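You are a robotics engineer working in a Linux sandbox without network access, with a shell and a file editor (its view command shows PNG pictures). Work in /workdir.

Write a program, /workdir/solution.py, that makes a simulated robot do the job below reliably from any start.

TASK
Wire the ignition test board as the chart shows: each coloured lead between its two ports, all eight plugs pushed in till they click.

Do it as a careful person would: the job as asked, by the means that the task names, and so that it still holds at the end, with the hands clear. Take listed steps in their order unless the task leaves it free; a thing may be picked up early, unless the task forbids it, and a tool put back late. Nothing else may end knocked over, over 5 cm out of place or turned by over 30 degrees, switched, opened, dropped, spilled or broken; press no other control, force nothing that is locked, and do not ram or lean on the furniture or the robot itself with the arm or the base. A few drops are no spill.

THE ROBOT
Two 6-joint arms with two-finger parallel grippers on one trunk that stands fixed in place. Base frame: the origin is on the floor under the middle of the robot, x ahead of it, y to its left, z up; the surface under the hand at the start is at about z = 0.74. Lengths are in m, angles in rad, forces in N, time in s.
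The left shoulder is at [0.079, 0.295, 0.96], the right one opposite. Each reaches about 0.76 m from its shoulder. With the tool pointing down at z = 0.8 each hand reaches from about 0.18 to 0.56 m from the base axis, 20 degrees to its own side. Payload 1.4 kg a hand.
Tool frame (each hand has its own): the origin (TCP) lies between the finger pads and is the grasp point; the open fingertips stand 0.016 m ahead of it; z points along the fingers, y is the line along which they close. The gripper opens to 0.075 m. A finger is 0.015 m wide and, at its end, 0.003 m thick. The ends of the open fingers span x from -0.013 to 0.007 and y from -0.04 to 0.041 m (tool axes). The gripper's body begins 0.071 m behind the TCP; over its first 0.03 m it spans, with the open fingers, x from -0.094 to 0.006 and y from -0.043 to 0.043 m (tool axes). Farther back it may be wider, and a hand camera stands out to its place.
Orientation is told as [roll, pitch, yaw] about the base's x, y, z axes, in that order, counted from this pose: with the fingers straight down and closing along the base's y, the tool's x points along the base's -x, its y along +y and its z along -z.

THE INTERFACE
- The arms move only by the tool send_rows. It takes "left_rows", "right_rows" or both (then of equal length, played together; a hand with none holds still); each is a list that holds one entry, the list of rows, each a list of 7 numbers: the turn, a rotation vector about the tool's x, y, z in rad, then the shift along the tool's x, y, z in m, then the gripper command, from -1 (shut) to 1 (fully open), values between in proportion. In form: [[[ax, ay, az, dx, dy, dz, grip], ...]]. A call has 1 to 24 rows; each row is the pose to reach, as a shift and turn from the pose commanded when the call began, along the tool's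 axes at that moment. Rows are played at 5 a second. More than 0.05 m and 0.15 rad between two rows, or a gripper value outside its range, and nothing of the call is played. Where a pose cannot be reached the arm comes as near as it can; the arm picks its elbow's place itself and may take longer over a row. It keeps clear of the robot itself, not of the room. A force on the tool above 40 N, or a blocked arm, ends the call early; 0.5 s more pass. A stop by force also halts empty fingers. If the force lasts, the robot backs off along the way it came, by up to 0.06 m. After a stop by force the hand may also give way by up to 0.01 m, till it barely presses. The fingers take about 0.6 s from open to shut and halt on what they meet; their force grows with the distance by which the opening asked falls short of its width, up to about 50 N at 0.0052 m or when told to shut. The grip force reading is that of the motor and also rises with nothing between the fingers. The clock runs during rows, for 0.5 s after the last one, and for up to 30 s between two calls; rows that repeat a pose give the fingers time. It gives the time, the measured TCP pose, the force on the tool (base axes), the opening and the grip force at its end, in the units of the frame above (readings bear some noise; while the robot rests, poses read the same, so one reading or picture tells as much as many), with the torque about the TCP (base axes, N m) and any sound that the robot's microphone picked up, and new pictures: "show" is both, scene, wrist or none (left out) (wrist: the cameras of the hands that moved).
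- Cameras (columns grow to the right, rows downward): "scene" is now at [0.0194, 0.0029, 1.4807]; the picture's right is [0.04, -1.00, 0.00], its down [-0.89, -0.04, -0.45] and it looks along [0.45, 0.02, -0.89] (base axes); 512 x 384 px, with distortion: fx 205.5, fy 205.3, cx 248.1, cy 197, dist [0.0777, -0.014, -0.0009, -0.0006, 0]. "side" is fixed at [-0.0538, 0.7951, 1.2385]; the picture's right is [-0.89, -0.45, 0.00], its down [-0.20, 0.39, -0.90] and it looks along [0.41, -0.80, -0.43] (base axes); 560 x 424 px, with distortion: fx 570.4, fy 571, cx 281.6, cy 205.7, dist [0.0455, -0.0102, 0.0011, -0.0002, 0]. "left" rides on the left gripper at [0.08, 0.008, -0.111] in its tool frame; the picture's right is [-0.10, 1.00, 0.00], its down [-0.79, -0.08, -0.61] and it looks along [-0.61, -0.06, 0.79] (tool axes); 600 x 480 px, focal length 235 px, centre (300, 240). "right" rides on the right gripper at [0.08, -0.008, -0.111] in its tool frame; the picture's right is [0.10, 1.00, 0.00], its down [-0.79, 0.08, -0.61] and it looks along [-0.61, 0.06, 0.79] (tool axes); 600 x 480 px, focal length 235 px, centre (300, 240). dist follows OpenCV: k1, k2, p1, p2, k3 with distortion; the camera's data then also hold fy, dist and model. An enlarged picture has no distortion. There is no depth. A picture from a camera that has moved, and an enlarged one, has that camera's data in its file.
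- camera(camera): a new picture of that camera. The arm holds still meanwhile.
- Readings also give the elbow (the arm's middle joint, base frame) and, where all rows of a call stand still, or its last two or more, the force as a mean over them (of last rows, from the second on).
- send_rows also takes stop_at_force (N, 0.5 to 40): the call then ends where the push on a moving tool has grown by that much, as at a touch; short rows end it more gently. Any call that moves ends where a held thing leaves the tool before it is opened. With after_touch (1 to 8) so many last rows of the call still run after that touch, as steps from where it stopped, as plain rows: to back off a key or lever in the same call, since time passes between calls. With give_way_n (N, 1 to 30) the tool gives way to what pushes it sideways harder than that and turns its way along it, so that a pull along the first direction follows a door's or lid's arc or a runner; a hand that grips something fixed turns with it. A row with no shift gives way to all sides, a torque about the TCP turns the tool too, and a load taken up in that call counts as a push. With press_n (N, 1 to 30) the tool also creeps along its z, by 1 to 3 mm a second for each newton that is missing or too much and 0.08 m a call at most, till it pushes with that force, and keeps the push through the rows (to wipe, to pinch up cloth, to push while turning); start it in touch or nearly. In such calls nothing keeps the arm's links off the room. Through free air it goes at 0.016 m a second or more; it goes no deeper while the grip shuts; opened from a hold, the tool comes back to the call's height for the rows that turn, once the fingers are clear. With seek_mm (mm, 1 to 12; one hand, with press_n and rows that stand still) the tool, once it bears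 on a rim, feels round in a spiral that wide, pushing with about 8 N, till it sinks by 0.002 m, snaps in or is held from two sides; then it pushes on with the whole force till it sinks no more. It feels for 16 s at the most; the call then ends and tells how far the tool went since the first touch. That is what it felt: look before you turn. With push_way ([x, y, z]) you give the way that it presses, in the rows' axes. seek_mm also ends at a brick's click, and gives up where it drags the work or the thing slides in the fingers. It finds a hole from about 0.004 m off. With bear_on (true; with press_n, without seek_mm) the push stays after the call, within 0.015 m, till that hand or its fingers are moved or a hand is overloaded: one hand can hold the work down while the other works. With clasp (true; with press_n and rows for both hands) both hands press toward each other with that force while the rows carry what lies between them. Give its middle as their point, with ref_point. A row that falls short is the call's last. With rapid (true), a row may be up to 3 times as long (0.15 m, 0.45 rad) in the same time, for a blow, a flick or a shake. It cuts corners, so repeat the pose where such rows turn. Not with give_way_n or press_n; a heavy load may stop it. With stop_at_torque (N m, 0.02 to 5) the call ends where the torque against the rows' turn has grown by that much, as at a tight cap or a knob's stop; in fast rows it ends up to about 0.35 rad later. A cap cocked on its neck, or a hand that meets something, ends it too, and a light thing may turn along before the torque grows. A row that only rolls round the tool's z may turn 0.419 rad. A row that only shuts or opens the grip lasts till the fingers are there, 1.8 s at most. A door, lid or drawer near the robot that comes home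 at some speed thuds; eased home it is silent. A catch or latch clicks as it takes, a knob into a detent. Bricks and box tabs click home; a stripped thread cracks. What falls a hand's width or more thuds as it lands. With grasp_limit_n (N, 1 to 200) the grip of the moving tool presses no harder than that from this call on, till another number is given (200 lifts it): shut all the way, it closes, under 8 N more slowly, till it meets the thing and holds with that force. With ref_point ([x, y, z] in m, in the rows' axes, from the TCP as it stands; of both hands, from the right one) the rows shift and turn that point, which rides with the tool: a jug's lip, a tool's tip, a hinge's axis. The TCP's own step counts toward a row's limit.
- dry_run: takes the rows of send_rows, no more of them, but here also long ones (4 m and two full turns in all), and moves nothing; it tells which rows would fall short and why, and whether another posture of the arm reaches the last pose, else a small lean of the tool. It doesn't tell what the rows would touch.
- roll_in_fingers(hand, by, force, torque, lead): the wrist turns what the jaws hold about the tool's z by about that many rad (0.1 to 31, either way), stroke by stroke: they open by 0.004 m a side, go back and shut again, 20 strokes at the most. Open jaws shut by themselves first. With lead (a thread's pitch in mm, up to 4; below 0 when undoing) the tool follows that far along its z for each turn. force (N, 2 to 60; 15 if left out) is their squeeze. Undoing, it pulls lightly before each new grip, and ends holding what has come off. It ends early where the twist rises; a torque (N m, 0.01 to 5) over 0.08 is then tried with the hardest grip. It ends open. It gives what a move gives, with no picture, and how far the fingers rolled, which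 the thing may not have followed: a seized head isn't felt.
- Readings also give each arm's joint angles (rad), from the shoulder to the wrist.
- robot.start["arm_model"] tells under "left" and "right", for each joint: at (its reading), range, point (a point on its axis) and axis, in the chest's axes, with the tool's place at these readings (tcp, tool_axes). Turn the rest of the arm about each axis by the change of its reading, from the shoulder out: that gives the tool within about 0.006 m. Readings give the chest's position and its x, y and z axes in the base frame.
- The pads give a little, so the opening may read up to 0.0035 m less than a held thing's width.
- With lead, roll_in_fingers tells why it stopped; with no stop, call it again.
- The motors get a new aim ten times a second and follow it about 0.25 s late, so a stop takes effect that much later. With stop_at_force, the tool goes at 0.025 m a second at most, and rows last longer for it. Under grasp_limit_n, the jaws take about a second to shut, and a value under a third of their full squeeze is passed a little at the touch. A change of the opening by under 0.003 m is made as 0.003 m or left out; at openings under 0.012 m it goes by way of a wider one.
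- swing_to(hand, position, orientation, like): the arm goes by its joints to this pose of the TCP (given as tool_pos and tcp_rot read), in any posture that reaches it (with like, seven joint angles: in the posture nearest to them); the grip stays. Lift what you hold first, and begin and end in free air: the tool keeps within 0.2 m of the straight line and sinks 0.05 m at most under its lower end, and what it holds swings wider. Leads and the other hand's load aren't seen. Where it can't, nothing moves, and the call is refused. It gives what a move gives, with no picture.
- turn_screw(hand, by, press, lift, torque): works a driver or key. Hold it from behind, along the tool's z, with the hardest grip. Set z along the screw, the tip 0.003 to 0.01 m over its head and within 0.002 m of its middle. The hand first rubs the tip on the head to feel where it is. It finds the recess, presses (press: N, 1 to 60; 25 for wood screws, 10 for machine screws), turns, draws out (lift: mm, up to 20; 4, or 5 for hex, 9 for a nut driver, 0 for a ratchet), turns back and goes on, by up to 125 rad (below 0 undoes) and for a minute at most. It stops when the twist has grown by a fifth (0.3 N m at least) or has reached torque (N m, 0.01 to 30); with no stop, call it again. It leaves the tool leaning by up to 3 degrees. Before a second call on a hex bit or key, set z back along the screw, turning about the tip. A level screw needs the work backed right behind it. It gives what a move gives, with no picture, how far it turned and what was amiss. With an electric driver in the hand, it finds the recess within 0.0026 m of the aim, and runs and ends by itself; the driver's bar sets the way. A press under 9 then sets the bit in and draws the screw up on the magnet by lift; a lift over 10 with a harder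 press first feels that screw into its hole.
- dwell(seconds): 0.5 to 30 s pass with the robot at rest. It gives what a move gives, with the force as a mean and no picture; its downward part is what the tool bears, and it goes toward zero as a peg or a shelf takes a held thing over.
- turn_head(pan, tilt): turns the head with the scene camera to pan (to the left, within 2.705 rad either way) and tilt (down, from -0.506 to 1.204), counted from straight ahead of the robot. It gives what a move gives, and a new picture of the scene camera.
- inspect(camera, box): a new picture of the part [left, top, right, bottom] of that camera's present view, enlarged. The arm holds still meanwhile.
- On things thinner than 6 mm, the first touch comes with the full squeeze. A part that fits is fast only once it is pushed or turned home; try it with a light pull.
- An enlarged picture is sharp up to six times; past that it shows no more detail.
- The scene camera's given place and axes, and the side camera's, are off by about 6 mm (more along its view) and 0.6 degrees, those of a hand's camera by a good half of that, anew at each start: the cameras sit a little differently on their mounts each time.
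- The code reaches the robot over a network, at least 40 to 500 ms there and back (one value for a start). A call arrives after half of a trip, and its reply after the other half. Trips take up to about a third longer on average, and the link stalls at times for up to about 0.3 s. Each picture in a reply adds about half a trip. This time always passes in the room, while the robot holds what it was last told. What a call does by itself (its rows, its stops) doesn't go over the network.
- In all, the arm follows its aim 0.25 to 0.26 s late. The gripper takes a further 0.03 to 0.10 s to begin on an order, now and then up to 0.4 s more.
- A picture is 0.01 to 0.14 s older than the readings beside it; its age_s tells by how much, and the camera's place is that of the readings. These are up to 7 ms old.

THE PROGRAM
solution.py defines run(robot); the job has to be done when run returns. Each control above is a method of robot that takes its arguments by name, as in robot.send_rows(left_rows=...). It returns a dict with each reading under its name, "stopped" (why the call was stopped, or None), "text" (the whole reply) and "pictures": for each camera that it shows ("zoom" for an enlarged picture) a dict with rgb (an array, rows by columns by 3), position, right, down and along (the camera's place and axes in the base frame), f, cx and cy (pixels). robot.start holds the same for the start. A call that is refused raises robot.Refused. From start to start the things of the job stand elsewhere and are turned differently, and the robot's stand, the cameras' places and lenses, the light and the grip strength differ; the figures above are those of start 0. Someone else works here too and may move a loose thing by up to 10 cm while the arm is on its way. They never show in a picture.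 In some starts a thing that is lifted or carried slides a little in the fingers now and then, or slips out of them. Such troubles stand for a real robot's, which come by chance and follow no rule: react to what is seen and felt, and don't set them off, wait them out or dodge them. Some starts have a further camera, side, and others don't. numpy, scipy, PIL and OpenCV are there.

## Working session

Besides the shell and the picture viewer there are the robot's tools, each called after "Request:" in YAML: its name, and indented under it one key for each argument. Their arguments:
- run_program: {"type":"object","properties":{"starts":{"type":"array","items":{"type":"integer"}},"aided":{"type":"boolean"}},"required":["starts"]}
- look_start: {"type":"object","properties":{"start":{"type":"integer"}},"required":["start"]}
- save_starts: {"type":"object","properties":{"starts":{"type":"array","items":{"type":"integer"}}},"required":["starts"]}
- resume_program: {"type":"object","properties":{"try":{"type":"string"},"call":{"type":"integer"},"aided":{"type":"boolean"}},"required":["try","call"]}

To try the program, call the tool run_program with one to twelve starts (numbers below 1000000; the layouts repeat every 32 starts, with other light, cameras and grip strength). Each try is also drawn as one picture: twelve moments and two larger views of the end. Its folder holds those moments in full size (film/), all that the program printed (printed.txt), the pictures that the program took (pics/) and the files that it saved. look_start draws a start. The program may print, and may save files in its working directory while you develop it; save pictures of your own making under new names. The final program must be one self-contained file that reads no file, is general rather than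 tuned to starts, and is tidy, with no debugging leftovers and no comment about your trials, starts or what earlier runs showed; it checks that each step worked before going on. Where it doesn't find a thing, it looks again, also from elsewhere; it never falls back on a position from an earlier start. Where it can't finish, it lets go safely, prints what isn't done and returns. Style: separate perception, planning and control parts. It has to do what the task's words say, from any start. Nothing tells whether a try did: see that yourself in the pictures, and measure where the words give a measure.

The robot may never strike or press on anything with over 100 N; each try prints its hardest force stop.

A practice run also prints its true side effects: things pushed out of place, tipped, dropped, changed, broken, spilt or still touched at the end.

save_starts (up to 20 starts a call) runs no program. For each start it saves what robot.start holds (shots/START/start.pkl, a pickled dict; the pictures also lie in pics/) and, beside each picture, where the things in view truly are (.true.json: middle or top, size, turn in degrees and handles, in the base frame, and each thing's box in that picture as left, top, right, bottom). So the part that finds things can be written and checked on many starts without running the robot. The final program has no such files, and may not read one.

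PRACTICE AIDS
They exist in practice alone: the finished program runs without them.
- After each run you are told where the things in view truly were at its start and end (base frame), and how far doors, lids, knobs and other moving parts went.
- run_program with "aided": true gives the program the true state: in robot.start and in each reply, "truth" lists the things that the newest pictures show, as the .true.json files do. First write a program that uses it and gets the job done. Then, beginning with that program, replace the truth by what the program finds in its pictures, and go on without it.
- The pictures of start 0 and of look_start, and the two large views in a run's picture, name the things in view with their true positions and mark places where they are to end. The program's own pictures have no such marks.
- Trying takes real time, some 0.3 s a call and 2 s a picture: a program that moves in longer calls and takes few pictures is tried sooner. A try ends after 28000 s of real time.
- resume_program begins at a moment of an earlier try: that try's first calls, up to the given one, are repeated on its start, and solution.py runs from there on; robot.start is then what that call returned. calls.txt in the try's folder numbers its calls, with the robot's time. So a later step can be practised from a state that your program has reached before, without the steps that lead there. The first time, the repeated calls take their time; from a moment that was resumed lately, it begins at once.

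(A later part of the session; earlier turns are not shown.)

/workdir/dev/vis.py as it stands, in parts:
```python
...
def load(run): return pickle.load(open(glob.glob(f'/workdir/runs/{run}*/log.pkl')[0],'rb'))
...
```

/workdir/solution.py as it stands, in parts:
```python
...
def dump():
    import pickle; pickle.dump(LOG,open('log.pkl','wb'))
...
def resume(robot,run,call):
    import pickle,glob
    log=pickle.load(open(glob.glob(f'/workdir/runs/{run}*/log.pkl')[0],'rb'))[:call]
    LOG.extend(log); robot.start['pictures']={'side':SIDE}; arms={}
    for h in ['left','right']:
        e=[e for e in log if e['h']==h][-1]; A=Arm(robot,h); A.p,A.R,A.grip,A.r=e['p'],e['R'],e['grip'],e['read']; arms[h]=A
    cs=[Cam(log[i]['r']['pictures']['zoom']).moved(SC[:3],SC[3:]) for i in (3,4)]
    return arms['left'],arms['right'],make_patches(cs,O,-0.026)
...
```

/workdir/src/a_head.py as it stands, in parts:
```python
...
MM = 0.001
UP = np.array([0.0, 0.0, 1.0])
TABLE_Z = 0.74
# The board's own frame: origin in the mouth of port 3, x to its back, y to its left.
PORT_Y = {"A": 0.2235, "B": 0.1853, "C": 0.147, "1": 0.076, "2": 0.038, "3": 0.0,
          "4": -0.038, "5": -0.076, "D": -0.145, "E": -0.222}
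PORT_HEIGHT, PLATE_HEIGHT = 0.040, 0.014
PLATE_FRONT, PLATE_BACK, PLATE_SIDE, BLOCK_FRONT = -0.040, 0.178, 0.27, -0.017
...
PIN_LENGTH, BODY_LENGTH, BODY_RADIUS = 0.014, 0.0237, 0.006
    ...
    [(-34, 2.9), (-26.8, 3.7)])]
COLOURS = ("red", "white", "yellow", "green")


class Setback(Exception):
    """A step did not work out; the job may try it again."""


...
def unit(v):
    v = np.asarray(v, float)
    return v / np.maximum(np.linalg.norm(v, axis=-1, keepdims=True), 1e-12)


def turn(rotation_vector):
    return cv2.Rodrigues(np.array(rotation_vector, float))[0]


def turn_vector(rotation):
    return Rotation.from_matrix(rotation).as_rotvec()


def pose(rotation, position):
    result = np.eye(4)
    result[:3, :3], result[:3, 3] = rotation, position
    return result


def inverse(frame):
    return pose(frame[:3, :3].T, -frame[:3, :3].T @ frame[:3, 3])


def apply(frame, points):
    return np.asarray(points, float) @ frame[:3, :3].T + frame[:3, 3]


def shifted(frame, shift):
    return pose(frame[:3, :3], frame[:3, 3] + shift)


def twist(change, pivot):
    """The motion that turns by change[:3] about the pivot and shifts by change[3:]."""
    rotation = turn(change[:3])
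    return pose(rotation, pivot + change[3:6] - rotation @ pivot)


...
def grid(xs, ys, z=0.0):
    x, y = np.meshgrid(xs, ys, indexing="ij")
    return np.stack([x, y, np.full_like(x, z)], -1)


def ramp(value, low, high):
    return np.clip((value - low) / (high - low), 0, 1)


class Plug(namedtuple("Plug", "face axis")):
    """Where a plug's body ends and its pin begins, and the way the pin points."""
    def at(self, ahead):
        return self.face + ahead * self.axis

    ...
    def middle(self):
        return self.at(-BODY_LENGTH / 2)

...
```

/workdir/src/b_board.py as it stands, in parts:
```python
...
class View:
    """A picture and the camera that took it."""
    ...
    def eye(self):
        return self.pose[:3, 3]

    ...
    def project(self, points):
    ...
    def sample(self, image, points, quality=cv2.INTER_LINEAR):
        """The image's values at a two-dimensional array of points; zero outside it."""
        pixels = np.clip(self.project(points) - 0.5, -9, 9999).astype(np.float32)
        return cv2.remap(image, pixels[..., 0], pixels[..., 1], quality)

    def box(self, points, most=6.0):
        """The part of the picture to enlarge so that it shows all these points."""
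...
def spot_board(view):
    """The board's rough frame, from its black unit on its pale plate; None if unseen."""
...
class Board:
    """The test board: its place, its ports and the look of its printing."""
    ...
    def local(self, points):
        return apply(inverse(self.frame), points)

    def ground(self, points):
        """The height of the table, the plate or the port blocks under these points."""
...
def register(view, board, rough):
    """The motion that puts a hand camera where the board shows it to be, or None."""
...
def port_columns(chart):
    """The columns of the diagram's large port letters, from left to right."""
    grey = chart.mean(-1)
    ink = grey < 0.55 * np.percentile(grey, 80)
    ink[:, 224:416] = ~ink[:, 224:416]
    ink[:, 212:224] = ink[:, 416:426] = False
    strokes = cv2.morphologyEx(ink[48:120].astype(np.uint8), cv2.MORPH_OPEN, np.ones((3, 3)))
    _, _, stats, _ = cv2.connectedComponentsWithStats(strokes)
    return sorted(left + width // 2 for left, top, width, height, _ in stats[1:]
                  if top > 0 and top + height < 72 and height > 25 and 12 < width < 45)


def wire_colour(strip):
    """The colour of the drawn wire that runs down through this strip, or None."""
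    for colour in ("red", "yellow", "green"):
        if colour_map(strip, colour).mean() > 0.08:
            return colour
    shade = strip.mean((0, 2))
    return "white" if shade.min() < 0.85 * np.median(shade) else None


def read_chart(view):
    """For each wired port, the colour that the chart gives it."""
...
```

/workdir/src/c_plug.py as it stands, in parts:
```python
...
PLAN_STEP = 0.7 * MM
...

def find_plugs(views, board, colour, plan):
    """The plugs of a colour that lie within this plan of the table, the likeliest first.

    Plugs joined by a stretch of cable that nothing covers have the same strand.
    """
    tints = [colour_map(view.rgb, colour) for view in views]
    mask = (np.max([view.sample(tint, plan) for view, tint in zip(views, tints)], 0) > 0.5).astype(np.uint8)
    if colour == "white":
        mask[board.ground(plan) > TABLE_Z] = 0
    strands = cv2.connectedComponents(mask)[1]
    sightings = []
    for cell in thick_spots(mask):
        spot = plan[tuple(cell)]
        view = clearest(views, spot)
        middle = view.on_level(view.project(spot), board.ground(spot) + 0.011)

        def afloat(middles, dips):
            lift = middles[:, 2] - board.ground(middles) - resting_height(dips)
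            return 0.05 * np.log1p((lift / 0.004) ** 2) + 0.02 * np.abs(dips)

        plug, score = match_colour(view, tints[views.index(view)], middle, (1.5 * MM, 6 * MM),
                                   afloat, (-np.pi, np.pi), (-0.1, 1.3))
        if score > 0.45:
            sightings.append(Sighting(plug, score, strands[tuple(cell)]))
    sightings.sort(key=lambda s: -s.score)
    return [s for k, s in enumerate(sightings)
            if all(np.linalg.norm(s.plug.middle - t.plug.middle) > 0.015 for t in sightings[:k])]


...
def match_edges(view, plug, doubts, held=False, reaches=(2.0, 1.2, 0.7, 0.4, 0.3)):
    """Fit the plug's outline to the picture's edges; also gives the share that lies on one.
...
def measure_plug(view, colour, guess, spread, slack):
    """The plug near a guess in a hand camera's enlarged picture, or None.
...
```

```bash
cd /workdir/src; python3 - <<'E'
s=open('b_board.py').read()
a=s.index('    return sorted(left + width // 2'); b=s.index('def wire_colour')
s=s[:a]+'''    columns = np.sort([left + width // 2 for left, top, width, height, _ in stats[1:]
                       if top > 0 and top + height < 72 and height > 25 and 12 < width < 45])
    return [*columns[columns < 220][-3:], *columns[(columns > 220) & (columns < 420)], *columns[columns > 420][:2]]


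'''+s[b:]
s=s.replace('"C": 0.147,','"C": 0.1472,')
open('b_board.py','w').write(s)
s=open('a_head.py').read()
s=s.replace('"A": 0.2235, "B": 0.1853, "C": 0.147,','"A": 0.2234, "B": 0.1853, "C": 0.1472,')
s=s.replace('''COLOURS = (''','''COLOURS = (''').replace('''

class Setback''','''
# The hand, in its tool frame.  It holds a plug aslant, with the pin leaning to the side
# of the camera, which so looks squarely at the plug.
LEAN = np.radians(35)
PIN_WAY = np.array([np.cos(LEAN), 0.0, np.sin(LEAN)])
CAMERA_WAY = np.array([np.sin(LEAN), 0.0, -np.cos(LEAN)])
FINGERTIP = np.array([0.005, 0.0, 0.016])
GRIP_POINT = np.array([0.002, 0.0, 0.013])
GRIP_BEHIND_FACE = 0.015
FULL_OPENING, PICK_OPENING = 0.075, 0.021
JOINT_STIFFNESS = np.array([80.0, 80.0, 80.0, 10.0, 10.0, 10.0])


class Setback''')
open('a_head.py','w').write(s)
s=open('c_plug.py').read()
s=s.replace("def find_plugs(views, board, colour, plan):","def find_plugs(views, board, colour, plan, flat):")
s=s.replace("    Plugs joined by a stretch of cable that nothing covers have the same strand.\n","    flat tells that they are expected to lie level.  Plugs joined by a stretch of cable\n    that nothing covers have the same strand.\n")
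s=s.replace("+ 0.02 * np.abs(dips)","+ (0.2 if flat else 0.01) * np.abs(dips)").replace("> 0.015 for t in","> 0.03 for t in")
s+='''def measure_held(view, tool, guess, middle_y):
    """The plug between the fingers, in the tool frame, with the share of its outline found."""
    view = view.moved(inverse(tool))

    def doubts(plug):
        grip = plug.at(-GRIP_BEHIND_FACE)
        return np.r_[(grip[1] - middle_y) / 0.001, plug.axis[1] / 0.03,
                     (grip - guess.at(-GRIP_BEHIND_FACE)) / 0.003, (plug.axis - guess.axis) / 0.12]

    best = match_edges(view, guess, doubts, True, (1.0, 0.6, 0.4, 0.3))
    for slide, swivel in ((0, 0), (3, 0), (-3, 0), (0, 0.25), (0, -0.25), (6, 0), (-6, 0), (9, 0)):
        if best[1] > 0.75:
            break
        start = guess.moved(twist(np.r_[0, swivel, 0, slide * MM * guess.axis], guess.at(-GRIP_BEHIND_FACE)))
        best = max(best, match_edges(view, start, doubts, True), key=lambda fit: fit[1])
    return best


# ---- The hand's own fingers ----------------------------------------------------------

def fingertips(opening):
    return FINGERTIP + np.outer([-1, 1], [0, opening / 2 + 1.2 * MM, 0])


def measure_fingers(view, tool, opening):
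    """How far the open fingertips are from where the camera should see them, or None."""
    view, tips, seen = view.moved(inverse(tool)), fingertips(opening), []
    step = 0.1 * MM
    window = grid(np.arange(-100, 101) * step, np.arange(-100, 101) * step)[..., :2] @ [-PIN_WAY, [0, 1, 0]]
    for tip in tips:
        image = cv2.GaussianBlur(view.sample(view.grey, tip + window), (0, 0), 1.5)
        back, finger = np.median(image[:10]), np.percentile(image[-20:], 10)
        _, labels = cv2.connectedComponents((image < (back + finger) / 2).astype(np.uint8))
        if back < finger + 25 or not labels[-1].any():
            return None
        rows, cols = np.nonzero(labels == np.bincount(labels[-1][labels[-1] > 0]).argmax())
        if not 10 < rows.min() < 185:
            return None
        seen.append(view.project(tip + window[rows.min(), int(round(cols[rows < rows.min() + 10].mean()))]))
    fit = least_squares(lambda x: (view.project(tips + x) - seen).ravel(), np.zeros(3))
    return fit.x if np.abs(fit.fun).max() < 5 and np.linalg.norm(fit.x) < 0.012 else None


'''
open('c_plug.py','w').write(s)
E
cat > d_plan.py <<'E'
# ======================================================================================
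# Planning
# ======================================================================================

class Chain:
    """The kinematics of one arm, from the robot's own model of it."""

    def __init__(self, model, chest):
        self.joints = [k for k, axis in enumerate(model["axis"]) if np.any(axis)]
        self.home, self.limits, points, axes = (
            np.array(model[key], float)[self.joints] for key in ("at", "range", "point", "axis"))
        self.points, self.axes = apply(chest, points), unit(axes) @ chest[:3, :3].T
        self.tool = chest @ pose(Rotation.from_matrix(np.transpose(model["tool_axes"])).as_matrix(), model["tcp"])

    def forward(self, angles):
        """The tool's pose, and each joint's point and axis."""
        motion, points, axes = np.eye(4), [], []
        for point, axis, angle in zip(self.points, self.axes, angles - self.home):
            points.append(apply(motion, point))
            axes.append(motion[:3, :3] @ axis)
            motion = motion @ twist(np.r_[axis * angle, 0, 0, 0], point)
        return motion @ self.tool, np.array(points), np.array(axes)

    def tool_at(self, angles):
        return self.forward(angles)[0]

    def jacobian(self, angles, tool_point):
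        """How a point that rides with the tool moves with each joint."""
        tool, points, axes = self.forward(angles)
        return np.cross(axes, apply(tool, tool_point) - points).T

    def solve(self, goal, angles):
        """The joint angles nearest to these that reach the goal, and what is left over."""
        for _ in range(25):
            tool, points, axes = self.forward(angles)
            miss = np.r_[goal[:3, 3] - tool[:3, 3], 0.2 * turn_vector(goal[:3, :3] @ tool[:3, :3].T)]
            if np.linalg.norm(miss) < 1e-5:
                break
            slopes = np.r_[np.cross(axes, tool[:3, 3] - points).T, 0.2 * axes.T]
            step = np.linalg.solve(slopes.T @ slopes + 1e-4 * np.eye(len(angles)), slopes.T @ miss)
            angles = np.clip(angles + step * min(1, 0.5 / max(np.abs(step).max(), 1e-9)), *self.limits.T)
        return angles, np.linalg.norm(miss)

    def ease(self, goal):
        """How far the joints stay from their stops and the elbow from straight; < 0 if out of reach."""
        angles, miss = self.solve(goal, self.home)
        if miss > 1e-3:
            return -miss
        shoulder, elbow, wrist = self.forward(angles)[1][1:4]
        bend = np.arccos(np.clip(unit(elbow - shoulder) @ unit(wrist - elbow), -1, 1))
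        return min(*(angles - self.limits[:, 0]), *(self.limits[:, 1] - angles), max(bend - 0.3, 0))

    def path(self, start, goal, tool_point, stride):
        """Poses that take a point of the tool straight, turning as the joints would."""
        first, last = self.solve(start, self.home)[0], self.solve(goal, self.home)[0]
        ends = apply(start, tool_point), apply(goal, tool_point)
        rests = [turn_vector(end[:3, :3] @ self.tool_at(q)[:3, :3].T) for end, q in ((start, first), (goal, last))]
        count = max(1, int(np.linalg.norm(ends[1] - ends[0]) / stride))
        while True:
            poses = []
            for share in np.linspace(0, 1, count + 1):
                rotation = (turn(rests[0] + share * (rests[1] - rests[0]))
                            @ self.tool_at(first + share * (last - first))[:3, :3])
                poses.append(pose(rotation, ends[0] + share * (ends[1] - ends[0]) - rotation @ tool_point))
            worst = max(row_share(a, b, stride) for a, b in zip(poses, poses[1:]))
            if worst <= 1:
                return poses[1:]
            count = max(count + 1, int(count * worst))


def row_share(first, second, stride):
    """The step between two poses as a share of what one row may take."""
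    step = inverse(first) @ second
    return max(np.linalg.norm(step[:3, 3]) / stride, np.linalg.norm(turn_vector(step[:3, :3])) / 0.14)


def hand_turn(axis, camera_side):
    """The tool's rotation for a plug along this axis, with the camera to that side of it."""
    side = unit(camera_side - axis * (camera_side @ axis))
    return np.c_[axis, side, np.cross(axis, side)] @ np.array([PIN_WAY, CAMERA_WAY, np.cross(PIN_WAY, CAMERA_WAY)])


def grasp_pose(plug, camera_side, grip_point):
    rotation = hand_turn(plug.axis, camera_side)
    return pose(rotation, plug.at(-GRIP_BEHIND_FACE) - rotation @ grip_point)


def upright_pose(held, camera_side, tip):
    """The tool's pose that stands the held plug upright with its tip at this point."""
    rotation = hand_turn(-UP, camera_side)
    aside = np.cross(rotation @ held.axis, -UP)
    rotation = turn(unit(aside) * np.arcsin(min(np.linalg.norm(aside), 1))) @ rotation
    return pose(rotation, tip - rotation @ held.tip)


USUAL_HOLD = Plug(GRIP_POINT + GRIP_BEHIND_FACE * PIN_WAY, PIN_WAY)
HAND_BULK = np.array(
    [(x, y, z) for x, z in ((-0.094, -0.086), (0.006, -0.071), (-0.08, -0.2), (-0.01, -0.2)) for y in (-0.043, 0.043)]
    + [(x, y, z) for x in (0.06, 0.1) for y in (-0.03, 0.03) for z in (-0.09, -0.135)]
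    + [(x, y, -0.03) for x in (-0.05, 0.006) for y in (-0.028, 0.028)])
FINGER_ENDS = np.array([(x, y, z) for x, z in ((0.005, 0.016), (-0.002, 0.016), (-0.013, 0.005))
                        for y in (-0.012, 0.012)])


def headroom(board, tool):
    """The least height of the hand's bulk and of its fingertips over what is under them."""
    bulk, ends = apply(tool, HAND_BULK), apply(tool, FINGER_ENDS)
    x, y, _ = board.local(bulk).T
    cluttered = (np.abs(y) > PLATE_SIDE + 0.04) | (x > 0.03)
    floor = np.where(cluttered, TABLE_Z + 0.08, board.ground(bulk))
    return (bulk[:, 2] - floor).min(), (ends[:, 2] - board.ground(ends)).min()


def plan_grasp(chain, board, plug):
    """The cost of the best way to take a plug and the side its camera is on; None if none."""
    above = unit(UP - plug.axis * (UP @ plug.axis))
    best = None
    for roll in np.radians([0, 6, -6, 12, -12, 20, -20, 30, -30, 45, -45, 60, -60, 80, -80, 110, -110, 150, -150]):
        side = turn(plug.axis * roll) @ above
        tool = grasp_pose(plug, side, GRIP_POINT)
        bulk, ends = headroom(board, tool)
        cost = 0.6 * abs(roll) + 3 * ramp(-bulk, -0.015, -0.002) + 600 * max(0.001 - ends, 0)
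        if bulk < 0.002 or ends < -0.0035 or (best and cost > best[0]):
            continue
        ease = min(chain.ease(tool), chain.ease(shifted(tool, 0.05 * side)))
        cost += 4 * ramp(-ease, -0.3, 0) ** 2
        if ease > 0.04 and not (best and cost > best[0]):
            best = cost, side
    return best


def plan_stand(chain, board, port):
    """The cost of the best way to hold a plug over a port and the side its camera is on."""
    options = []
    for yaw in np.radians([0, 12, -12, 24, -24, 36, -36]):
        side = turn(yaw * UP) @ -board.frame[:3, 0]
        ease = min(chain.ease(upright_pose(USUAL_HOLD, side, board.ports[port] + height * UP))
                   for height in (-0.045, 0.03))
        askew = np.arccos(side[:2] @ unit((chain.points[0] - board.ports[port])[:2]))
        if ease > 0.05:
            options.append((0.6 * abs(yaw) + askew ** 2 + 4 * ramp(-ease, -0.4, 0) ** 2, side))
    return min(options, key=lambda option: option[0], default=None)


Move = namedtuple("Move", "cost hand colour plug grasp_side port stand_side")


def plan_move(chains, board, colour, plugs, ports, failures):
    """The best way to bring one of these plugs of a lead to one of its open ports, or None.

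    With both ends loose, the other one should be left trailing well away from the port.
    """
    moves = []
    for hand, chain in chains.items():
        stands = {port: plan_stand(chain, board, port) for port in ports}
        for plug in plugs:
            grasp = plan_grasp(chain, board, plug)
            for port, stand in stands.items():
                if grasp is None or stand is None:
                    continue
                cost = grasp[0] + stand[0] + 1.5 * sum(
                    (h, c) == (hand, colour) and np.linalg.norm(p.middle - plug.middle) < 0.05
                    for h, c, p in failures)
                for other in plugs:
                    if other is not plug:
                        length = np.linalg.norm(other.middle - plug.middle)
                        span = np.linalg.norm((other.middle - board.ports[port])[:2])
                        cost += 30 * max(length - 0.06 - span, 0)
                moves.append(Move(cost, hand, colour, plug, grasp[1], port, stand[1]))
    return min(moves, key=lambda move: move.cost, default=None)


E
cat > e_arm.py <<'E'
# ======================================================================================
# Control
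# ======================================================================================

class Stiction:
    """Learns how far each joint stops short of its command, and makes up for it."""

    def __init__(self, count):
        self.state = np.tile([0.0, 0.005], (count, 1))
        self.doubt = np.tile(np.diag([0.004, 0.003]) ** 2, (count, 1, 1))

    @property
    def sag(self):
        return self.state[:, 0]

    def command(self, goal, now, last_command):
        sag, play = self.state.T
        return np.where(np.abs(goal - now) > 0.0004, goal - sag + np.sign(goal - now) * play, last_command)

    def forget(self):
        """After a change of posture the sag is another."""
        self.doubt += np.diag([0.003, 0.001]) ** 2

    def learn(self, before, after, command):
        for k, (moved, lag) in enumerate(zip(after - before, after - command)):
            self.doubt[k] += np.diag([0.0005, 0.0002]) ** 2
            way = np.sign(moved)
            if abs(moved) < 0.0004:
                way = np.sign(self.sag[k] - lag)
                if abs(self.sag[k] - lag) < self.state[k, 1] - 0.001:
                    continue
                lag -= way * 0.001
            slope = np.array([1.0, -way])
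            gain = self.doubt[k] @ slope / (slope @ self.doubt[k] @ slope + 0.001 ** 2)
            self.state[k] += gain * (lag - slope @ self.state[k])
            self.doubt[k] -= np.outer(gain, slope @ self.doubt[k])
        self.state[:, 1] = np.clip(self.state[:, 1], 0.001, 0.03)


class Arm:
    """One arm with its hand and camera.

    read is the tool's pose by the motors; error takes it to the true one, as far as the
    camera has shown; command is what the motors were last told.
    """

    def __init__(self, robot, hand):
        start = robot.start
        self.robot, self.hand = robot, hand
        self.chain = Chain(start["arm_model"][hand], pose(np.transpose(start["chest axes"]), start["chest position"]))
        self.stiction = Stiction(len(self.chain.joints))
        self.read = self.command = self.chain.tool
        self.angles = self.chain.home
        self.view = View(start["pictures"][hand])
        self.mount = inverse(self.read) @ self.view.pose
        self.error, self.errors = np.eye(4), []
        self.finger_shift = np.zeros(3)
        self.opening = self.width = start[hand + "_grip_width"]
        self.heard = []

    @property
    def tool(self):
        return self.error @ self.read

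    @property
    def grip_point(self):
        return GRIP_POINT + self.finger_shift

    def _picture(self, picture):
        view = View(picture)
        self.read = view.pose @ inverse(self.mount)
        self.angles = self.chain.solve(self.read, self.angles)[0]
        return view

    def _play(self, poses):
        """Play these commanded poses, and tell whether the arm went through them all."""
        grip = float(np.clip(2 * self.opening / FULL_OPENING - 1, -1, 1))
        for first in range(0, len(poses), 24):
            steps = [inverse(self.command) @ goal for goal in poses[first:first + 24]]
            rows = [[*map(float, turn_vector(step[:3, :3])), *map(float, step[:3, 3]), grip] for step in steps]
            reply = self.robot.send_rows(**{self.hand + "_rows": [rows]})
            self.command = self.command @ steps[-1]
            self.angles = np.array(reply[self.hand + "_joint angles"])[self.chain.joints]
            self.read = self.chain.tool_at(self.angles)
            self.width = reply[self.hand + "_grip_width"]
            self.heard += [line for line in reply["text"].splitlines() if line.startswith("heard")]
            if reply["stopped"]:
                self.command = self.read
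                return False
        return True

    def _aim(self, angles, stride=0.012):
        """Command these joint angles, by a straight way."""
        return self._play(self.chain.path(self.command, self.chain.tool_at(angles), GRIP_POINT, stride))

    def look(self):
        """A new picture, placed as truly as is known."""
        self.view = self._picture(self.robot.camera(camera=self.hand)["pictures"][self.hand])
        return self.view.moved(self.error)

    def zoom(self, points):
        """An enlarged picture of these points."""
        camera = self.view.moved(self.tool @ self.mount @ inverse(self.view.pose))
        reply = self.robot.inspect(camera=self.hand, box=camera.box(points))
        return self._picture(reply["pictures"]["zoom"]).moved(self.error)

    def locate(self, board, rough):
        """Look at the board to learn where the hand truly is; tell whether that worked."""
        view = self.look()
        correction = register(view, board, rough)
        if correction is None and not rough:
            correction = register(view, board, True)
        if correction is not None:
            self.error = correction @ self.error
            self.errors.append((self.angles, self.error))
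        return correction is not None

    def travel(self, waypoints, stride=0.04):
        """Go through these true poses, with the error met in the likest posture so far."""
        angles = self.chain.solve(waypoints[-1], self.chain.home)[0]
        if self.errors:
            self.error = min(reversed(self.errors), key=lambda e: np.linalg.norm(e[0] - angles))[1]
        poses = [self.command]
        for waypoint in waypoints:
            poses += self.chain.path(poses[-1], inverse(self.error) @ waypoint, GRIP_POINT, stride)
        poses[-1:] = self.chain.path(poses[-2], poses[-1], GRIP_POINT, stride / 2) + poses[-1:]
        self.stiction.forget()
        if not self._play(poses[1:]):
            raise Setback("the %s arm was stopped on its way" % self.hand)

    def _nudge(self, goal):
        before = self.angles
        command = self.stiction.command(goal, before, self.chain.solve(self.command, before)[0])
        if not self._aim(command):
            raise Setback("the %s arm was stopped" % self.hand)
        return before, command

    def nudge_to(self, goal):
        """A short, exact move to a true pose; gives what learn() needs."""
        return self._nudge(self.chain.solve(inverse(self.error) @ goal, self.angles)[0])

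    def nudge_by(self, shift, tool_point):
        """Shift a point of the tool a little, with the wrist's joints left at rest."""
        slopes = self.error[:3, :3] @ self.chain.jacobian(self.angles, tool_point)[:, :3]
        return self._nudge(self.angles + np.r_[np.linalg.solve(slopes, shift), 0, 0, 0])

    def learn(self, nudge):
        """Take note of how a nudge in free air came out, once a picture has shown it."""
        self.stiction.learn(nudge[0], self.angles, nudge[1])

    def press(self, rest, force, tool_point, stride=0.02):
        """Bend the soft joints from this read pose so that the point bears with this force."""
        angles = self.chain.solve(rest, self.angles)[0]
        torques = self.chain.jacobian(angles, tool_point).T @ (self.error[:3, :3].T @ force)
        return self._aim(angles - self.stiction.sag + torques / JOINT_STIFFNESS, stride)

    def grip(self, opening):
        self.opening = opening
        self._play([self.command])


E
cat > f_job.py <<'E'
def plug_surroundings(plug, margin):
    corners = np.array([[x, y, z] for x in (-1, 1) for y in (-1, 1) for z in (-1, 1)]) * margin
    return np.r_[plug.tip + corners, plug.at(-0.036) + corners]


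class Job:
    """The wiring, from the first look to the last."""

    def __init__(self, robot):
        self.robot = robot
        self.arms = {hand: Arm(robot, hand) for hand in ("left", "right")}
        self.board = self.scene = None
        self.wires, self.seated, self.failures = {}, set(), []

    # ---- Looking about ---------------------------------------------------------------

    def park(self, arm, height=0.0):
        """Hold the hand up and aside, where it hides nothing from the head."""
        shoulder = arm.chain.points[0]
        spot = np.array([0.36, shoulder[1] * 1.6, 1.0 + height])
        goal = upright_pose(USUAL_HOLD, unit((shoulder - spot) * [1, 1, 0]), spot)
        rise = max(0.97 - arm.tool[2, 3], 0)
        arm.travel([shifted(arm.tool, rise * UP), goal] if rise > 0.01 else [goal], 0.048)

    def learn_fingers(self, arm):
        """See where the fingertips stand before the hand's camera."""
        for height in (0.05, 0.12, 0.0):
            arm.opening = FULL_OPENING
            self.park(arm, height)
            tips = fingertips(arm.width + 0.024)
            view = arm.zoom(apply(arm.tool, np.r_[tips + 0.012 * PIN_WAY, tips - 0.012 * PIN_WAY]))
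            shift = measure_fingers(view, arm.tool, arm.width)
            if shift is not None:
                arm.finger_shift = shift
                return

    def scene_zoom(self, frame, xs, ys, zs):
        corners = apply(frame, [[x, y, z] for x in xs for y in ys for z in zs])
        return View(self.robot.inspect(camera="scene", box=self.scene.box(corners))["pictures"]["zoom"])

    def find_board(self):
        for pan, tilt in ((0, 1.05), (0.25, 0.95), (-0.25, 0.95), (0, 0.8)):
            self.scene = View(self.robot.turn_head(pan=pan, tilt=tilt)["pictures"]["scene"])
            frame = spot_board(self.scene)
            if frame is None:
                continue
            try:
                self.wires = self.wires or read_chart(self.scene_zoom(frame, (0.2, 0.33), (-0.21, 0.21), (0.05, 0.2)))
                halves = [self.scene_zoom(frame, (-0.05, 0.05), ys, (0,)) for ys in ((-0.03, 0.27), (-0.27, 0.03))]
                self.board = Board(halves, frame)
                return
            except Setback as trouble:
                print("Looking again:", trouble)
        raise Setback("the board and its chart were not found")

    def survey(self):
        """The loose plugs of each unfinished lead."""
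        board = self.board
        views = [self.scene_zoom(board.frame, (-0.25, 0.03), ys, (-PORT_HEIGHT,)).moved(board.scene_error)
                 for ys in ((-0.04, 0.33), (-0.33, 0.04))]
        plan = board.point(grid(np.arange(-0.27, 0.04, PLAN_STEP), np.arange(-0.35, 0.35, PLAN_STEP), -0.033))
        loose = {}
        for colour in COLOURS:
            count = len(self.open_ports(colour))
            if count:
                loose[colour] = [s for s in find_plugs(views, board, colour, plan, count == 2)
                                 if self.is_loose(s.plug)][:count]
        return loose

    def open_ports(self, colour):
        return [port for port, wire in self.wires.items() if wire == colour and port not in self.seated]

    def is_loose(self, plug):
        """Whether this is not one of the seated plugs, as the head sees them."""
        sight = unit(plug.middle - self.scene.eye)
        return all(np.linalg.norm(np.cross(self.board.ports[port] + 0.012 * UP - plug.middle, sight)) > 0.018
                   for port in self.seated)

    def choose(self, loose):
        """The next move: finish a lead that is begun, else take a short one from the top."""
        chains, moves = {hand: arm.chain for hand, arm in self.arms.items()}, []
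        for colour, sightings in loose.items():
            ports = self.open_ports(colour)
            move = plan_move(chains, self.board, colour, [s.plug for s in sightings], ports, self.failures)
            if move is None:
                continue
            if len(ports) == 1:
                rank = -20
            else:
                covered = len(sightings) < 2 or sightings[0].strand != sightings[1].strand
                rank = 10 * covered + 20 * abs(PORT_Y[ports[0]] - PORT_Y[ports[1]])
            moves.append(move._replace(cost=move.cost + rank))
        if not moves:
            raise Setback("no loose plug was seen within reach")
        return min(moves, key=lambda move: move.cost)

    # ---- Taking a plug ---------------------------------------------------------------

    def hover(self, arm, move):
        """Bring the camera over the plug, following it if it has been moved."""
        plug, side = move.plug, move.grasp_side
        flat = len(self.open_ports(move.colour)) == 2
        arm.opening = PICK_OPENING
        for attempt in range(3):
            goal = shifted(grasp_pose(plug, side, arm.grip_point), 0.045 * side)
            arm.travel([shifted(goal, (0.03 if attempt else 0.1) * UP), goal])
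            placed = arm.locate(self.board, True)
            view, offsets = arm.view.moved(arm.error), np.arange(-0.14, 0.14, PLAN_STEP)
            plan = grid(offsets, offsets) + np.r_[plug.middle[:2], TABLE_Z + 0.007]
            seen = [s.plug for s in find_plugs([view], self.board, move.colour, plan, flat)
                    if s.plug.axis @ plug.axis > 0.5]
            if not seen:
                raise Setback("the %s plug was not under the hand" % move.colour)
            expected, plug = plug, min(seen, key=lambda p: np.linalg.norm(p.middle - plug.middle))
            spread = (0.002, 0.004 if placed else 0.012)
            plug = measure_plug(arm.zoom(plug_surroundings(plug, 0.008)), move.colour, plug, spread,
                                0.15 if flat else 0.35) or plug
            grasp = plan_grasp(arm.chain, self.board, plug)
            if grasp is None:
                raise Setback("the %s plug lies out of reach" % move.colour)
            side = grasp[1]
            if np.linalg.norm(plug.middle - expected.middle) < 0.03:
                return plug, side
        raise Setback("the %s plug does not stay put" % move.colour)

    def close_in(self, arm, colour, plug, side):
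        """Lower the open fingers round the plug, looking after each step."""
        standoff = 0.014
        for _ in range(9):
            goal = shifted(grasp_pose(plug, side, arm.grip_point), standoff * side)
            if np.linalg.norm(turn_vector(goal[:3, :3] @ arm.tool[:3, :3].T)) > 0.06:
                nudge = arm.nudge_to(goal)
            else:
                nudge = arm.nudge_by(apply(goal, arm.grip_point) - apply(arm.tool, arm.grip_point), arm.grip_point)
            plug = measure_plug(arm.zoom(plug_surroundings(plug, 0.006)), colour, plug, (0.0015, 0.002), 0.12)
            if plug is None:
                raise Setback("lost sight of the %s plug" % colour)
            if standoff:
                arm.learn(nudge)
            miss = apply(inverse(arm.tool), plug.at(-GRIP_BEHIND_FACE)) - arm.grip_point
            lined_up = abs(miss[1]) < 0.002 and abs(miss @ PIN_WAY) < 0.0025
            if lined_up and -miss @ CAMERA_WAY < 0.0012:
                return plug
            if lined_up:
                standoff = 0.0
        raise Setback("could not get the fingers round the %s plug" % colour)

    def pick(self, arm, move):
        """Take the plug; gives how it sits in the hand."""
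        plug, side = self.hover(arm, move)
        plug = self.close_in(arm, move.colour, plug, side)
        held = plug.moved(inverse(arm.tool))
        self.picked_at = arm.tool
        arm.grip(0.0)
        self.check_grip(arm)
        arm.travel([shifted(arm.tool, 0.04 * UP)], 0.02)
        axis = unit(held.axis * [1, 0, 1])
        grip = held.at(-GRIP_BEHIND_FACE) * [1, 0, 1] + [0, arm.grip_point[1], 0]
        return self.check_hold(arm, Plug(grip + GRIP_BEHIND_FACE * axis, axis))

    def check_grip(self, arm):
        if not 0.0085 < arm.width < 0.0128:
            raise Setback("the %s hand does not hold a plug" % arm.hand)

    def check_hold(self, arm, held):
        """Measure the plug in the hand anew, and make sure that it can be pushed in so."""
        self.check_grip(arm)
        view = arm.zoom(plug_surroundings(held.moved(arm.tool), 0.004))
        held, share = measure_held(view, arm.tool, held, arm.grip_point[1])
        if share < 0.35:
            raise Setback("the plug is not to be seen in the hand")
        if held.axis @ PIN_WAY < np.cos(0.35) or (held.face - arm.grip_point) @ held.axis < 0.008:
            raise Setback("the plug sits badly in the hand")
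        return held

    # ---- Seating a plug --------------------------------------------------------------

    def carry(self, arm, move, held):
        """Stand the plug upright and bring it over its port from the front."""
        over = self.board.ports[move.port] + 0.028 * UP
        before = over + 0.07 * move.stand_side + 0.005 * UP
        arm.travel([upright_pose(held, move.stand_side, point) for point in (before, over)], 0.03)
        self.locate(arm, True)
        return self.check_hold(arm, held)

    def locate(self, arm, rough=False):
        for _ in range(3):
            if arm.locate(self.board, rough):
                return
            arm.nudge_by(0.01 * UP, arm.grip_point)
        raise Setback("the %s hand's camera does not recognise the board" % arm.hand)

    def line_up(self, arm, held, side, target):
        """Bring the tip down to just over the target, in ever finer steps."""
        for _ in range(12):
            plug = held.moved(arm.tool)
            miss, height = np.linalg.norm((plug.tip - target)[:2]), plug.tip[2] - target[2]
            tilt = np.linalg.norm(plug.axis[:2])
            if miss < 0.0008 and height < 0.006 and tilt < 0.04:
                return
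            aim = target + np.clip(0.3 * height, 0.0025, 0.008) * UP
            if tilt > (0.02 if height > 0.012 else 0.04):
                nudge = arm.nudge_to(upright_pose(held, side, target + max(aim[2] - target[2], 0.006) * UP))
            else:
                nudge = arm.nudge_by(aim - plug.tip, held.tip)
            self.check_grip(arm)
            self.locate(arm)
            if apply(arm.tool, held.tip)[2] > target[2] + 0.0008:
                arm.learn(nudge)

    def enter(self, arm, held, side, hole):
        """Set the tip into the hole; where it meets the rim, feel along the line of sight."""
        for short in (0.0003, 0.003, 0.0015):
            self.line_up(arm, held, side, hole + short * side)
            for step in range(6):
                aim = hole + (short - 0.0011 * step) * side - 0.003 * UP
                arm.nudge_by(aim - apply(arm.tool, held.tip), held.tip)
                self.locate(arm)
                offset = apply(arm.tool, held.tip) - hole
                if offset[2] < -0.001 and np.linalg.norm(offset[:2]) < 0.004:
                    return held
                if offset @ side < -0.004:
                    break
            arm.nudge_by(0.009 * UP, held.tip)
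            self.locate(arm)
            held = self.check_hold(arm, held)
        raise Setback("the pin did not find its hole")

    def push_home(self, arm, held, hole):
        """Push straight down, harder each time, till the plug clicks; tell whether it did."""
        start, down = arm.read, arm.error[:3, :3].T @ -UP
        room = PIN_LENGTH + (apply(arm.tool, held.tip) - hole)[2]
        arm.heard.clear()

        def rest(ahead):
            sunk = (apply(arm.read, held.tip) - apply(start, held.tip)) @ down
            return shifted(start, min(sunk + ahead, room) * down)

        for force in (5, 9, 13, 16, 20, 24):
            arm.press(rest(0.003), -force * UP, held.face, 0.02 if force < 14 else 0.048)
            self.check_grip(arm)
            if any("snap" in sound or "click" in sound for sound in arm.heard):
                break
        arm.press(rest(0.0), np.zeros(3), held.face, 0.04)
        self.locate(arm)
        depth = (hole - apply(arm.tool, held.tip))[2]
        return bool(arm.heard) and depth > PIN_LENGTH - 0.003

    def let_go(self, arm):
        """Open the fingers and draw them off backwards."""
        arm.grip(PICK_OPENING)
        back = -arm.tool[:3, 2]
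        arm.travel([shifted(arm.tool, 0.03 * back), shifted(arm.tool, 0.08 * back)], 0.025)

    def seat(self, move):
        arm, hole = self.arms[move.hand], self.board.ports[move.port]
        held = self.carry(arm, move, self.pick(arm, move))
        held = self.enter(arm, held, move.stand_side, hole)
        if not self.push_home(arm, held, hole):
            raise Setback("the plug did not click")
        self.seated.add(move.port)
        self.let_go(arm)
        self.park(arm)

    def wire(self):
        for arm in self.arms.values():
            self.learn_fingers(arm)
        self.find_board()
        while len(self.seated) < len(self.wires):
            move = self.choose(self.survey())
            self.seat(move)
            print("The %s lead is in port %s." % (move.colour, move.port))


def run(robot):
    Job(robot).wire()
E
cd /workdir/dev; cat > harness.py <<'E'


# ---- dev harness ----
import pickle as _pk, glob as _glob, time as _time, traceback as _tb, os as _os
def _pack(r):
    r=dict(r); r['pictures']={k:{**p,'rgb':cv2.imencode('.png',np.asarray(p['rgb'],np.uint8),[cv2.IMWRITE_PNG_COMPRESSION,1])[1]} for k,p in r.get('pictures',{}).items()}; return r
def _unpack(r):
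    r=dict(r); r['pictures']={k:{**p,'rgb':cv2.imdecode(p['rgb'],1)} for k,p in r.get('pictures',{}).items()}; return r
class Ended(BaseException): pass
class Proxy:
    def __init__(s,robot,old=None,upto=0,limit=10**9):
        s.robot,s.old,s.upto,s.limit=robot,old,upto,limit
        s.log=[old[0] if old else ('start',{},_pack(robot.start))]; s.start=_unpack(s.log[0][2]); s.last=s.start
        s.Refused=robot.Refused if robot else type('Refused',(Exception,),{})
    def __getattr__(s,name):
        def call(**kw):
            n=len(s.log)
            if n<=s.upto and n<len(s.old):
                assert s.old[n][0]==name,(n,s.old[n][0],name); s.log.append(s.old[n]); r=_unpack(s.old[n][2])
            else:
                if s.robot is None or n>s.limit: raise Ended()
                r=getattr(s.robot,name)(**kw); s.log.append((name,kw,_pack(r)))
            s.last=r
            if name=='send_rows':
                x=[l for l in r['text'].split('\n') if l.strip() and not l.startswith(('left_','right_','chest','head pan','t:','left joints','right joints','stops so'))]
                if x: T('TXT',x)
            return r
        return call
PX=None; TR=[]; VERBOSE=False
def T(*a):
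    s=f'{len(PX.log)-1:3d} '+' '.join(str(x) for x in a); TR.append(s)
    if VERBOSE: print(s)
def _n(v,k=1e3,d=1): return '['+' '.join(f'{x*k:.{d}f}' for x in np.ravel(v))+']'
def _truth(colour,near):
    t=[x for x in PX.last.get('truth',[]) if x['name'].startswith(colour) and 'plug' in x['name']]
    if not t or JOB.board is None: return ''
    o=JOB.board.frame[:3,3]; true=np.round((o-[.4335,.065,.78])/.05)*.05+[.4335,.065,.78]
    p=JOB.board.local(near)+true; x=min(t,key=lambda x:np.linalg.norm(x['centre']-p))
    return f"truth-err{_n(p-x['centre'])} dip{90-x['tilt']}"
def _wrap(owner,name,after):
    f=owner[name] if isinstance(owner,dict) else getattr(owner,name)
    def g(*a,**k):
        r=f(*a,**k); after(r,*a,**k); return r
    if isinstance(owner,dict): owner[name]=g
    else: setattr(owner,name,g)
_G=globals(); JOB=None; ST={}
def _setjob(r,job,robot):
    global JOB; JOB=job
_wrap(Job,'__init__',_setjob)
def _pl(p): return f"{_n(JOB.board.local(p.middle))} hd{np.degrees(np.arctan2(p.axis[1],p.axis[0])):.0f} dip{np.degrees(np.arcsin(-p.axis[2])):.0f}"
_wrap(_G,'measure_fingers',lambda r,*a:T('fingers',None if r is None else _n(r)))
def _choose(r,job,loose):
    ST.update(move=r,held=None); T('CHOOSE t=%.0f'%ST.get('t',0),r.hand,r.colour,r.port,round(r.cost,2),_pl(r.plug),_truth(r.colour,r.plug.at(-.006)),'side',_n(r.grasp_side,1,2),_n(r.stand_side,1,2))
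_wrap(Job,'choose',_choose)
_wrap(_G,'match_edges',lambda r,*a:ST.update(share=max(r[1],ST.get('share',0))))
def _mp(r,view,colour,guess,*a):
    sh=ST.pop('share',0); ST.setdefault('fits',[]).append((len(PX.log)-1,view,r or guess,False)) if VERBOSE else None
    if r is None: return T('plug None',round(sh,2))
    arm=JOB.arms[ST['move'].hand]; m=apply(inverse(arm.tool),r.at(-GRIP_BEHIND_FACE))-arm.grip_point
    T(' plug',_pl(r),f'sh{sh:.2f}',_truth(colour,r.at(-.006)),'miss(pin,y,cam)',_n([m@PIN_WAY,m[1],m@CAMERA_WAY]))
_wrap(_G,'measure_plug',_mp)
def _mh(r,view,tool,*a):
    ST.pop('share',0); arm=JOB.arms[ST['move'].hand]; h=r[0]; ST['held']=h; m=h.at(-GRIP_BEHIND_FACE)-arm.grip_point
    ST.setdefault('fits',[]).append((len(PX.log)-1,view,h.moved(tool),True)) if VERBOSE else None
    T(' held',_n([m@PIN_WAY,m[1],m@CAMERA_WAY]),'ang',_n([h.axis[1],h.axis@CAMERA_WAY],57.3),f'sh{r[1]:.2f} w{arm.width*1e3:.1f}',_truth(ST['move'].colour,h.moved(tool).at(-.006)))
_wrap(_G,'measure_held',_mh)
def _loc(r,arm,board,rough):
    s=''
    if ST.get('held') is not None and 'move' in ST:
        p=ST['held'].moved(arm.tool); o=p.tip-board.ports[ST['move'].port]; sd=ST['move'].stand_side
        s=f"tip(short,lat,z){_n([o@sd,o@np.cross(UP,sd),o[2]])} tilt{_n(p.axis[:2],57.3)}"
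    if rough or not r: s+=f" err{_n(arm.tool[:3,3]-arm.read[:3,3])}{_n(turn_vector(arm.error[:3,:3]),57.3)} w{_n(arm.stiction.state[:,1],1e3,0)}"
    T(' loc' if r else ' NOLOC',s)
_wrap(Arm,'locate',_loc)
_wrap(Arm,'press',lambda r,arm,rest,force,*a:T(' press',_n(force,1,0),PX.last[arm.hand+'_ft_force'],_n(arm.read[:3,3]-rest[:3,3])))
_wrap(Arm,'_play',lambda r,*a:ST.update(t=PX.last['t']))
_wrap(Arm,'grip',lambda r,arm,o:T(' grip',o,arm.width))
_si=Setback.__init__
def _sb(self,*a): Exception.__init__(self,*a); T('SETBACK',*a)
Setback.__init__=_sb
_run=run
def load_log(tag): return _pk.load(open(sorted(_glob.glob(f'/workdir/runs/{tag}*/log2.pkl'))[0],'rb'))
def run(robot,resume=RESUME,limit=LIMIT):
    global PX
    PX=Proxy(robot,load_log(resume[0]),resume[1],limit) if resume else Proxy(robot,limit=limit)
    try: _run(PX)
    except Ended: T('ended')
    except Exception: T(_tb.format_exc()[-700:]); print(TR[-1])
    finally:
        if robot is not None:
            _pk.dump(PX.log,open('log2.pkl','wb')); open('trace.txt','w').write('\n'.join(TR)+'\n')
E
cat > build.sh <<'E'
#!/bin/bash
# build.sh final | build.sh dev [RESUME] [LIMIT]
cd /workdir
if [ "$1" = final ]; then cat src/*.py > solution.py; else
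(cat src/*.py; echo; echo "RESUME=${2:-None}; LIMIT=${3:-10**9}"; cat dev/harness.py) > solution.py; fi
python3 -c "import ast;ast.parse(open('/workdir/solution.py').read())"
E
chmod +x build.sh; ./build.sh dev None 60; cd /workdir; python3 - <<'E'
import solution as S,pickle,numpy as np,time
st=pickle.load(open('shots/0/start.pkl','rb')); print(st.keys())
class R: start=st
J=S.Job(R)
for a in J.arms.values():
    sh=a.chain.points[0]; spot=np.array([0.36,sh[1]*1.6,1.0]); g=S.upright_pose(S.USUAL_HOLD,S.unit((sh-spot)*[1,1,0]),spot)
    t=time.time(); print(a.chain.solve(g,a.chain.home),a.chain.ease(g),time.time()-t, a.mount.round(4)); print(len(a.chain.path(a.command,g,S.GRIP_POINT,0.048)))
E
```

```text
dict_keys(['stopped', 'text', 't', 'left_tool_pos', 'left_tcp_rot', 'left_ft_force', 'left_wrist_torque', 'left_grip_width', 'left_grip_force', 'left_joint angles', 'left_elbow', 'right_tool_pos', 'right_tcp_rot', 'right_ft_force', 'right_wrist_torque', 'right_grip_width', 'right_grip_force', 'right_joint angles', 'right_elbow', 'chest position', 'chest axes', 'head pan, tilt', 'pictures', 'arm_model'])
(array([-5.40307807e-01, -4.01332298e-01,  2.17669230e+00,  4.06315043e-01,
        1.57064161e+00, -8.00857473e-05]), np.float64(1.375741356014221e-07)) 0.8776377045984831 0.003202676773071289 [[-0.0981 -0.7869 -0.6092  0.0794]
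 [ 0.9952 -0.077  -0.0609  0.0075]
 [ 0.001  -0.6123  0.7907 -0.1113]
 [ 0.      0.      0.      1.    ]]
9
(array([-5.39756695e-01, -4.01516159e-01,  2.17700846e+00,  4.06361651e-01,
        1.57108579e+00,  3.47756731e-05]), np.float64(3.1946304584771612e-06)) 0.8773215398504681 0.0032820701599121094 [[ 0.0965 -0.787  -0.6094  0.0797]
 [ 0.9953  0.0772  0.058  -0.0073]
 [ 0.0014 -0.6121  0.7908 -0.1112]
 [ 0.      0.      0.      1.    ]]
11
```

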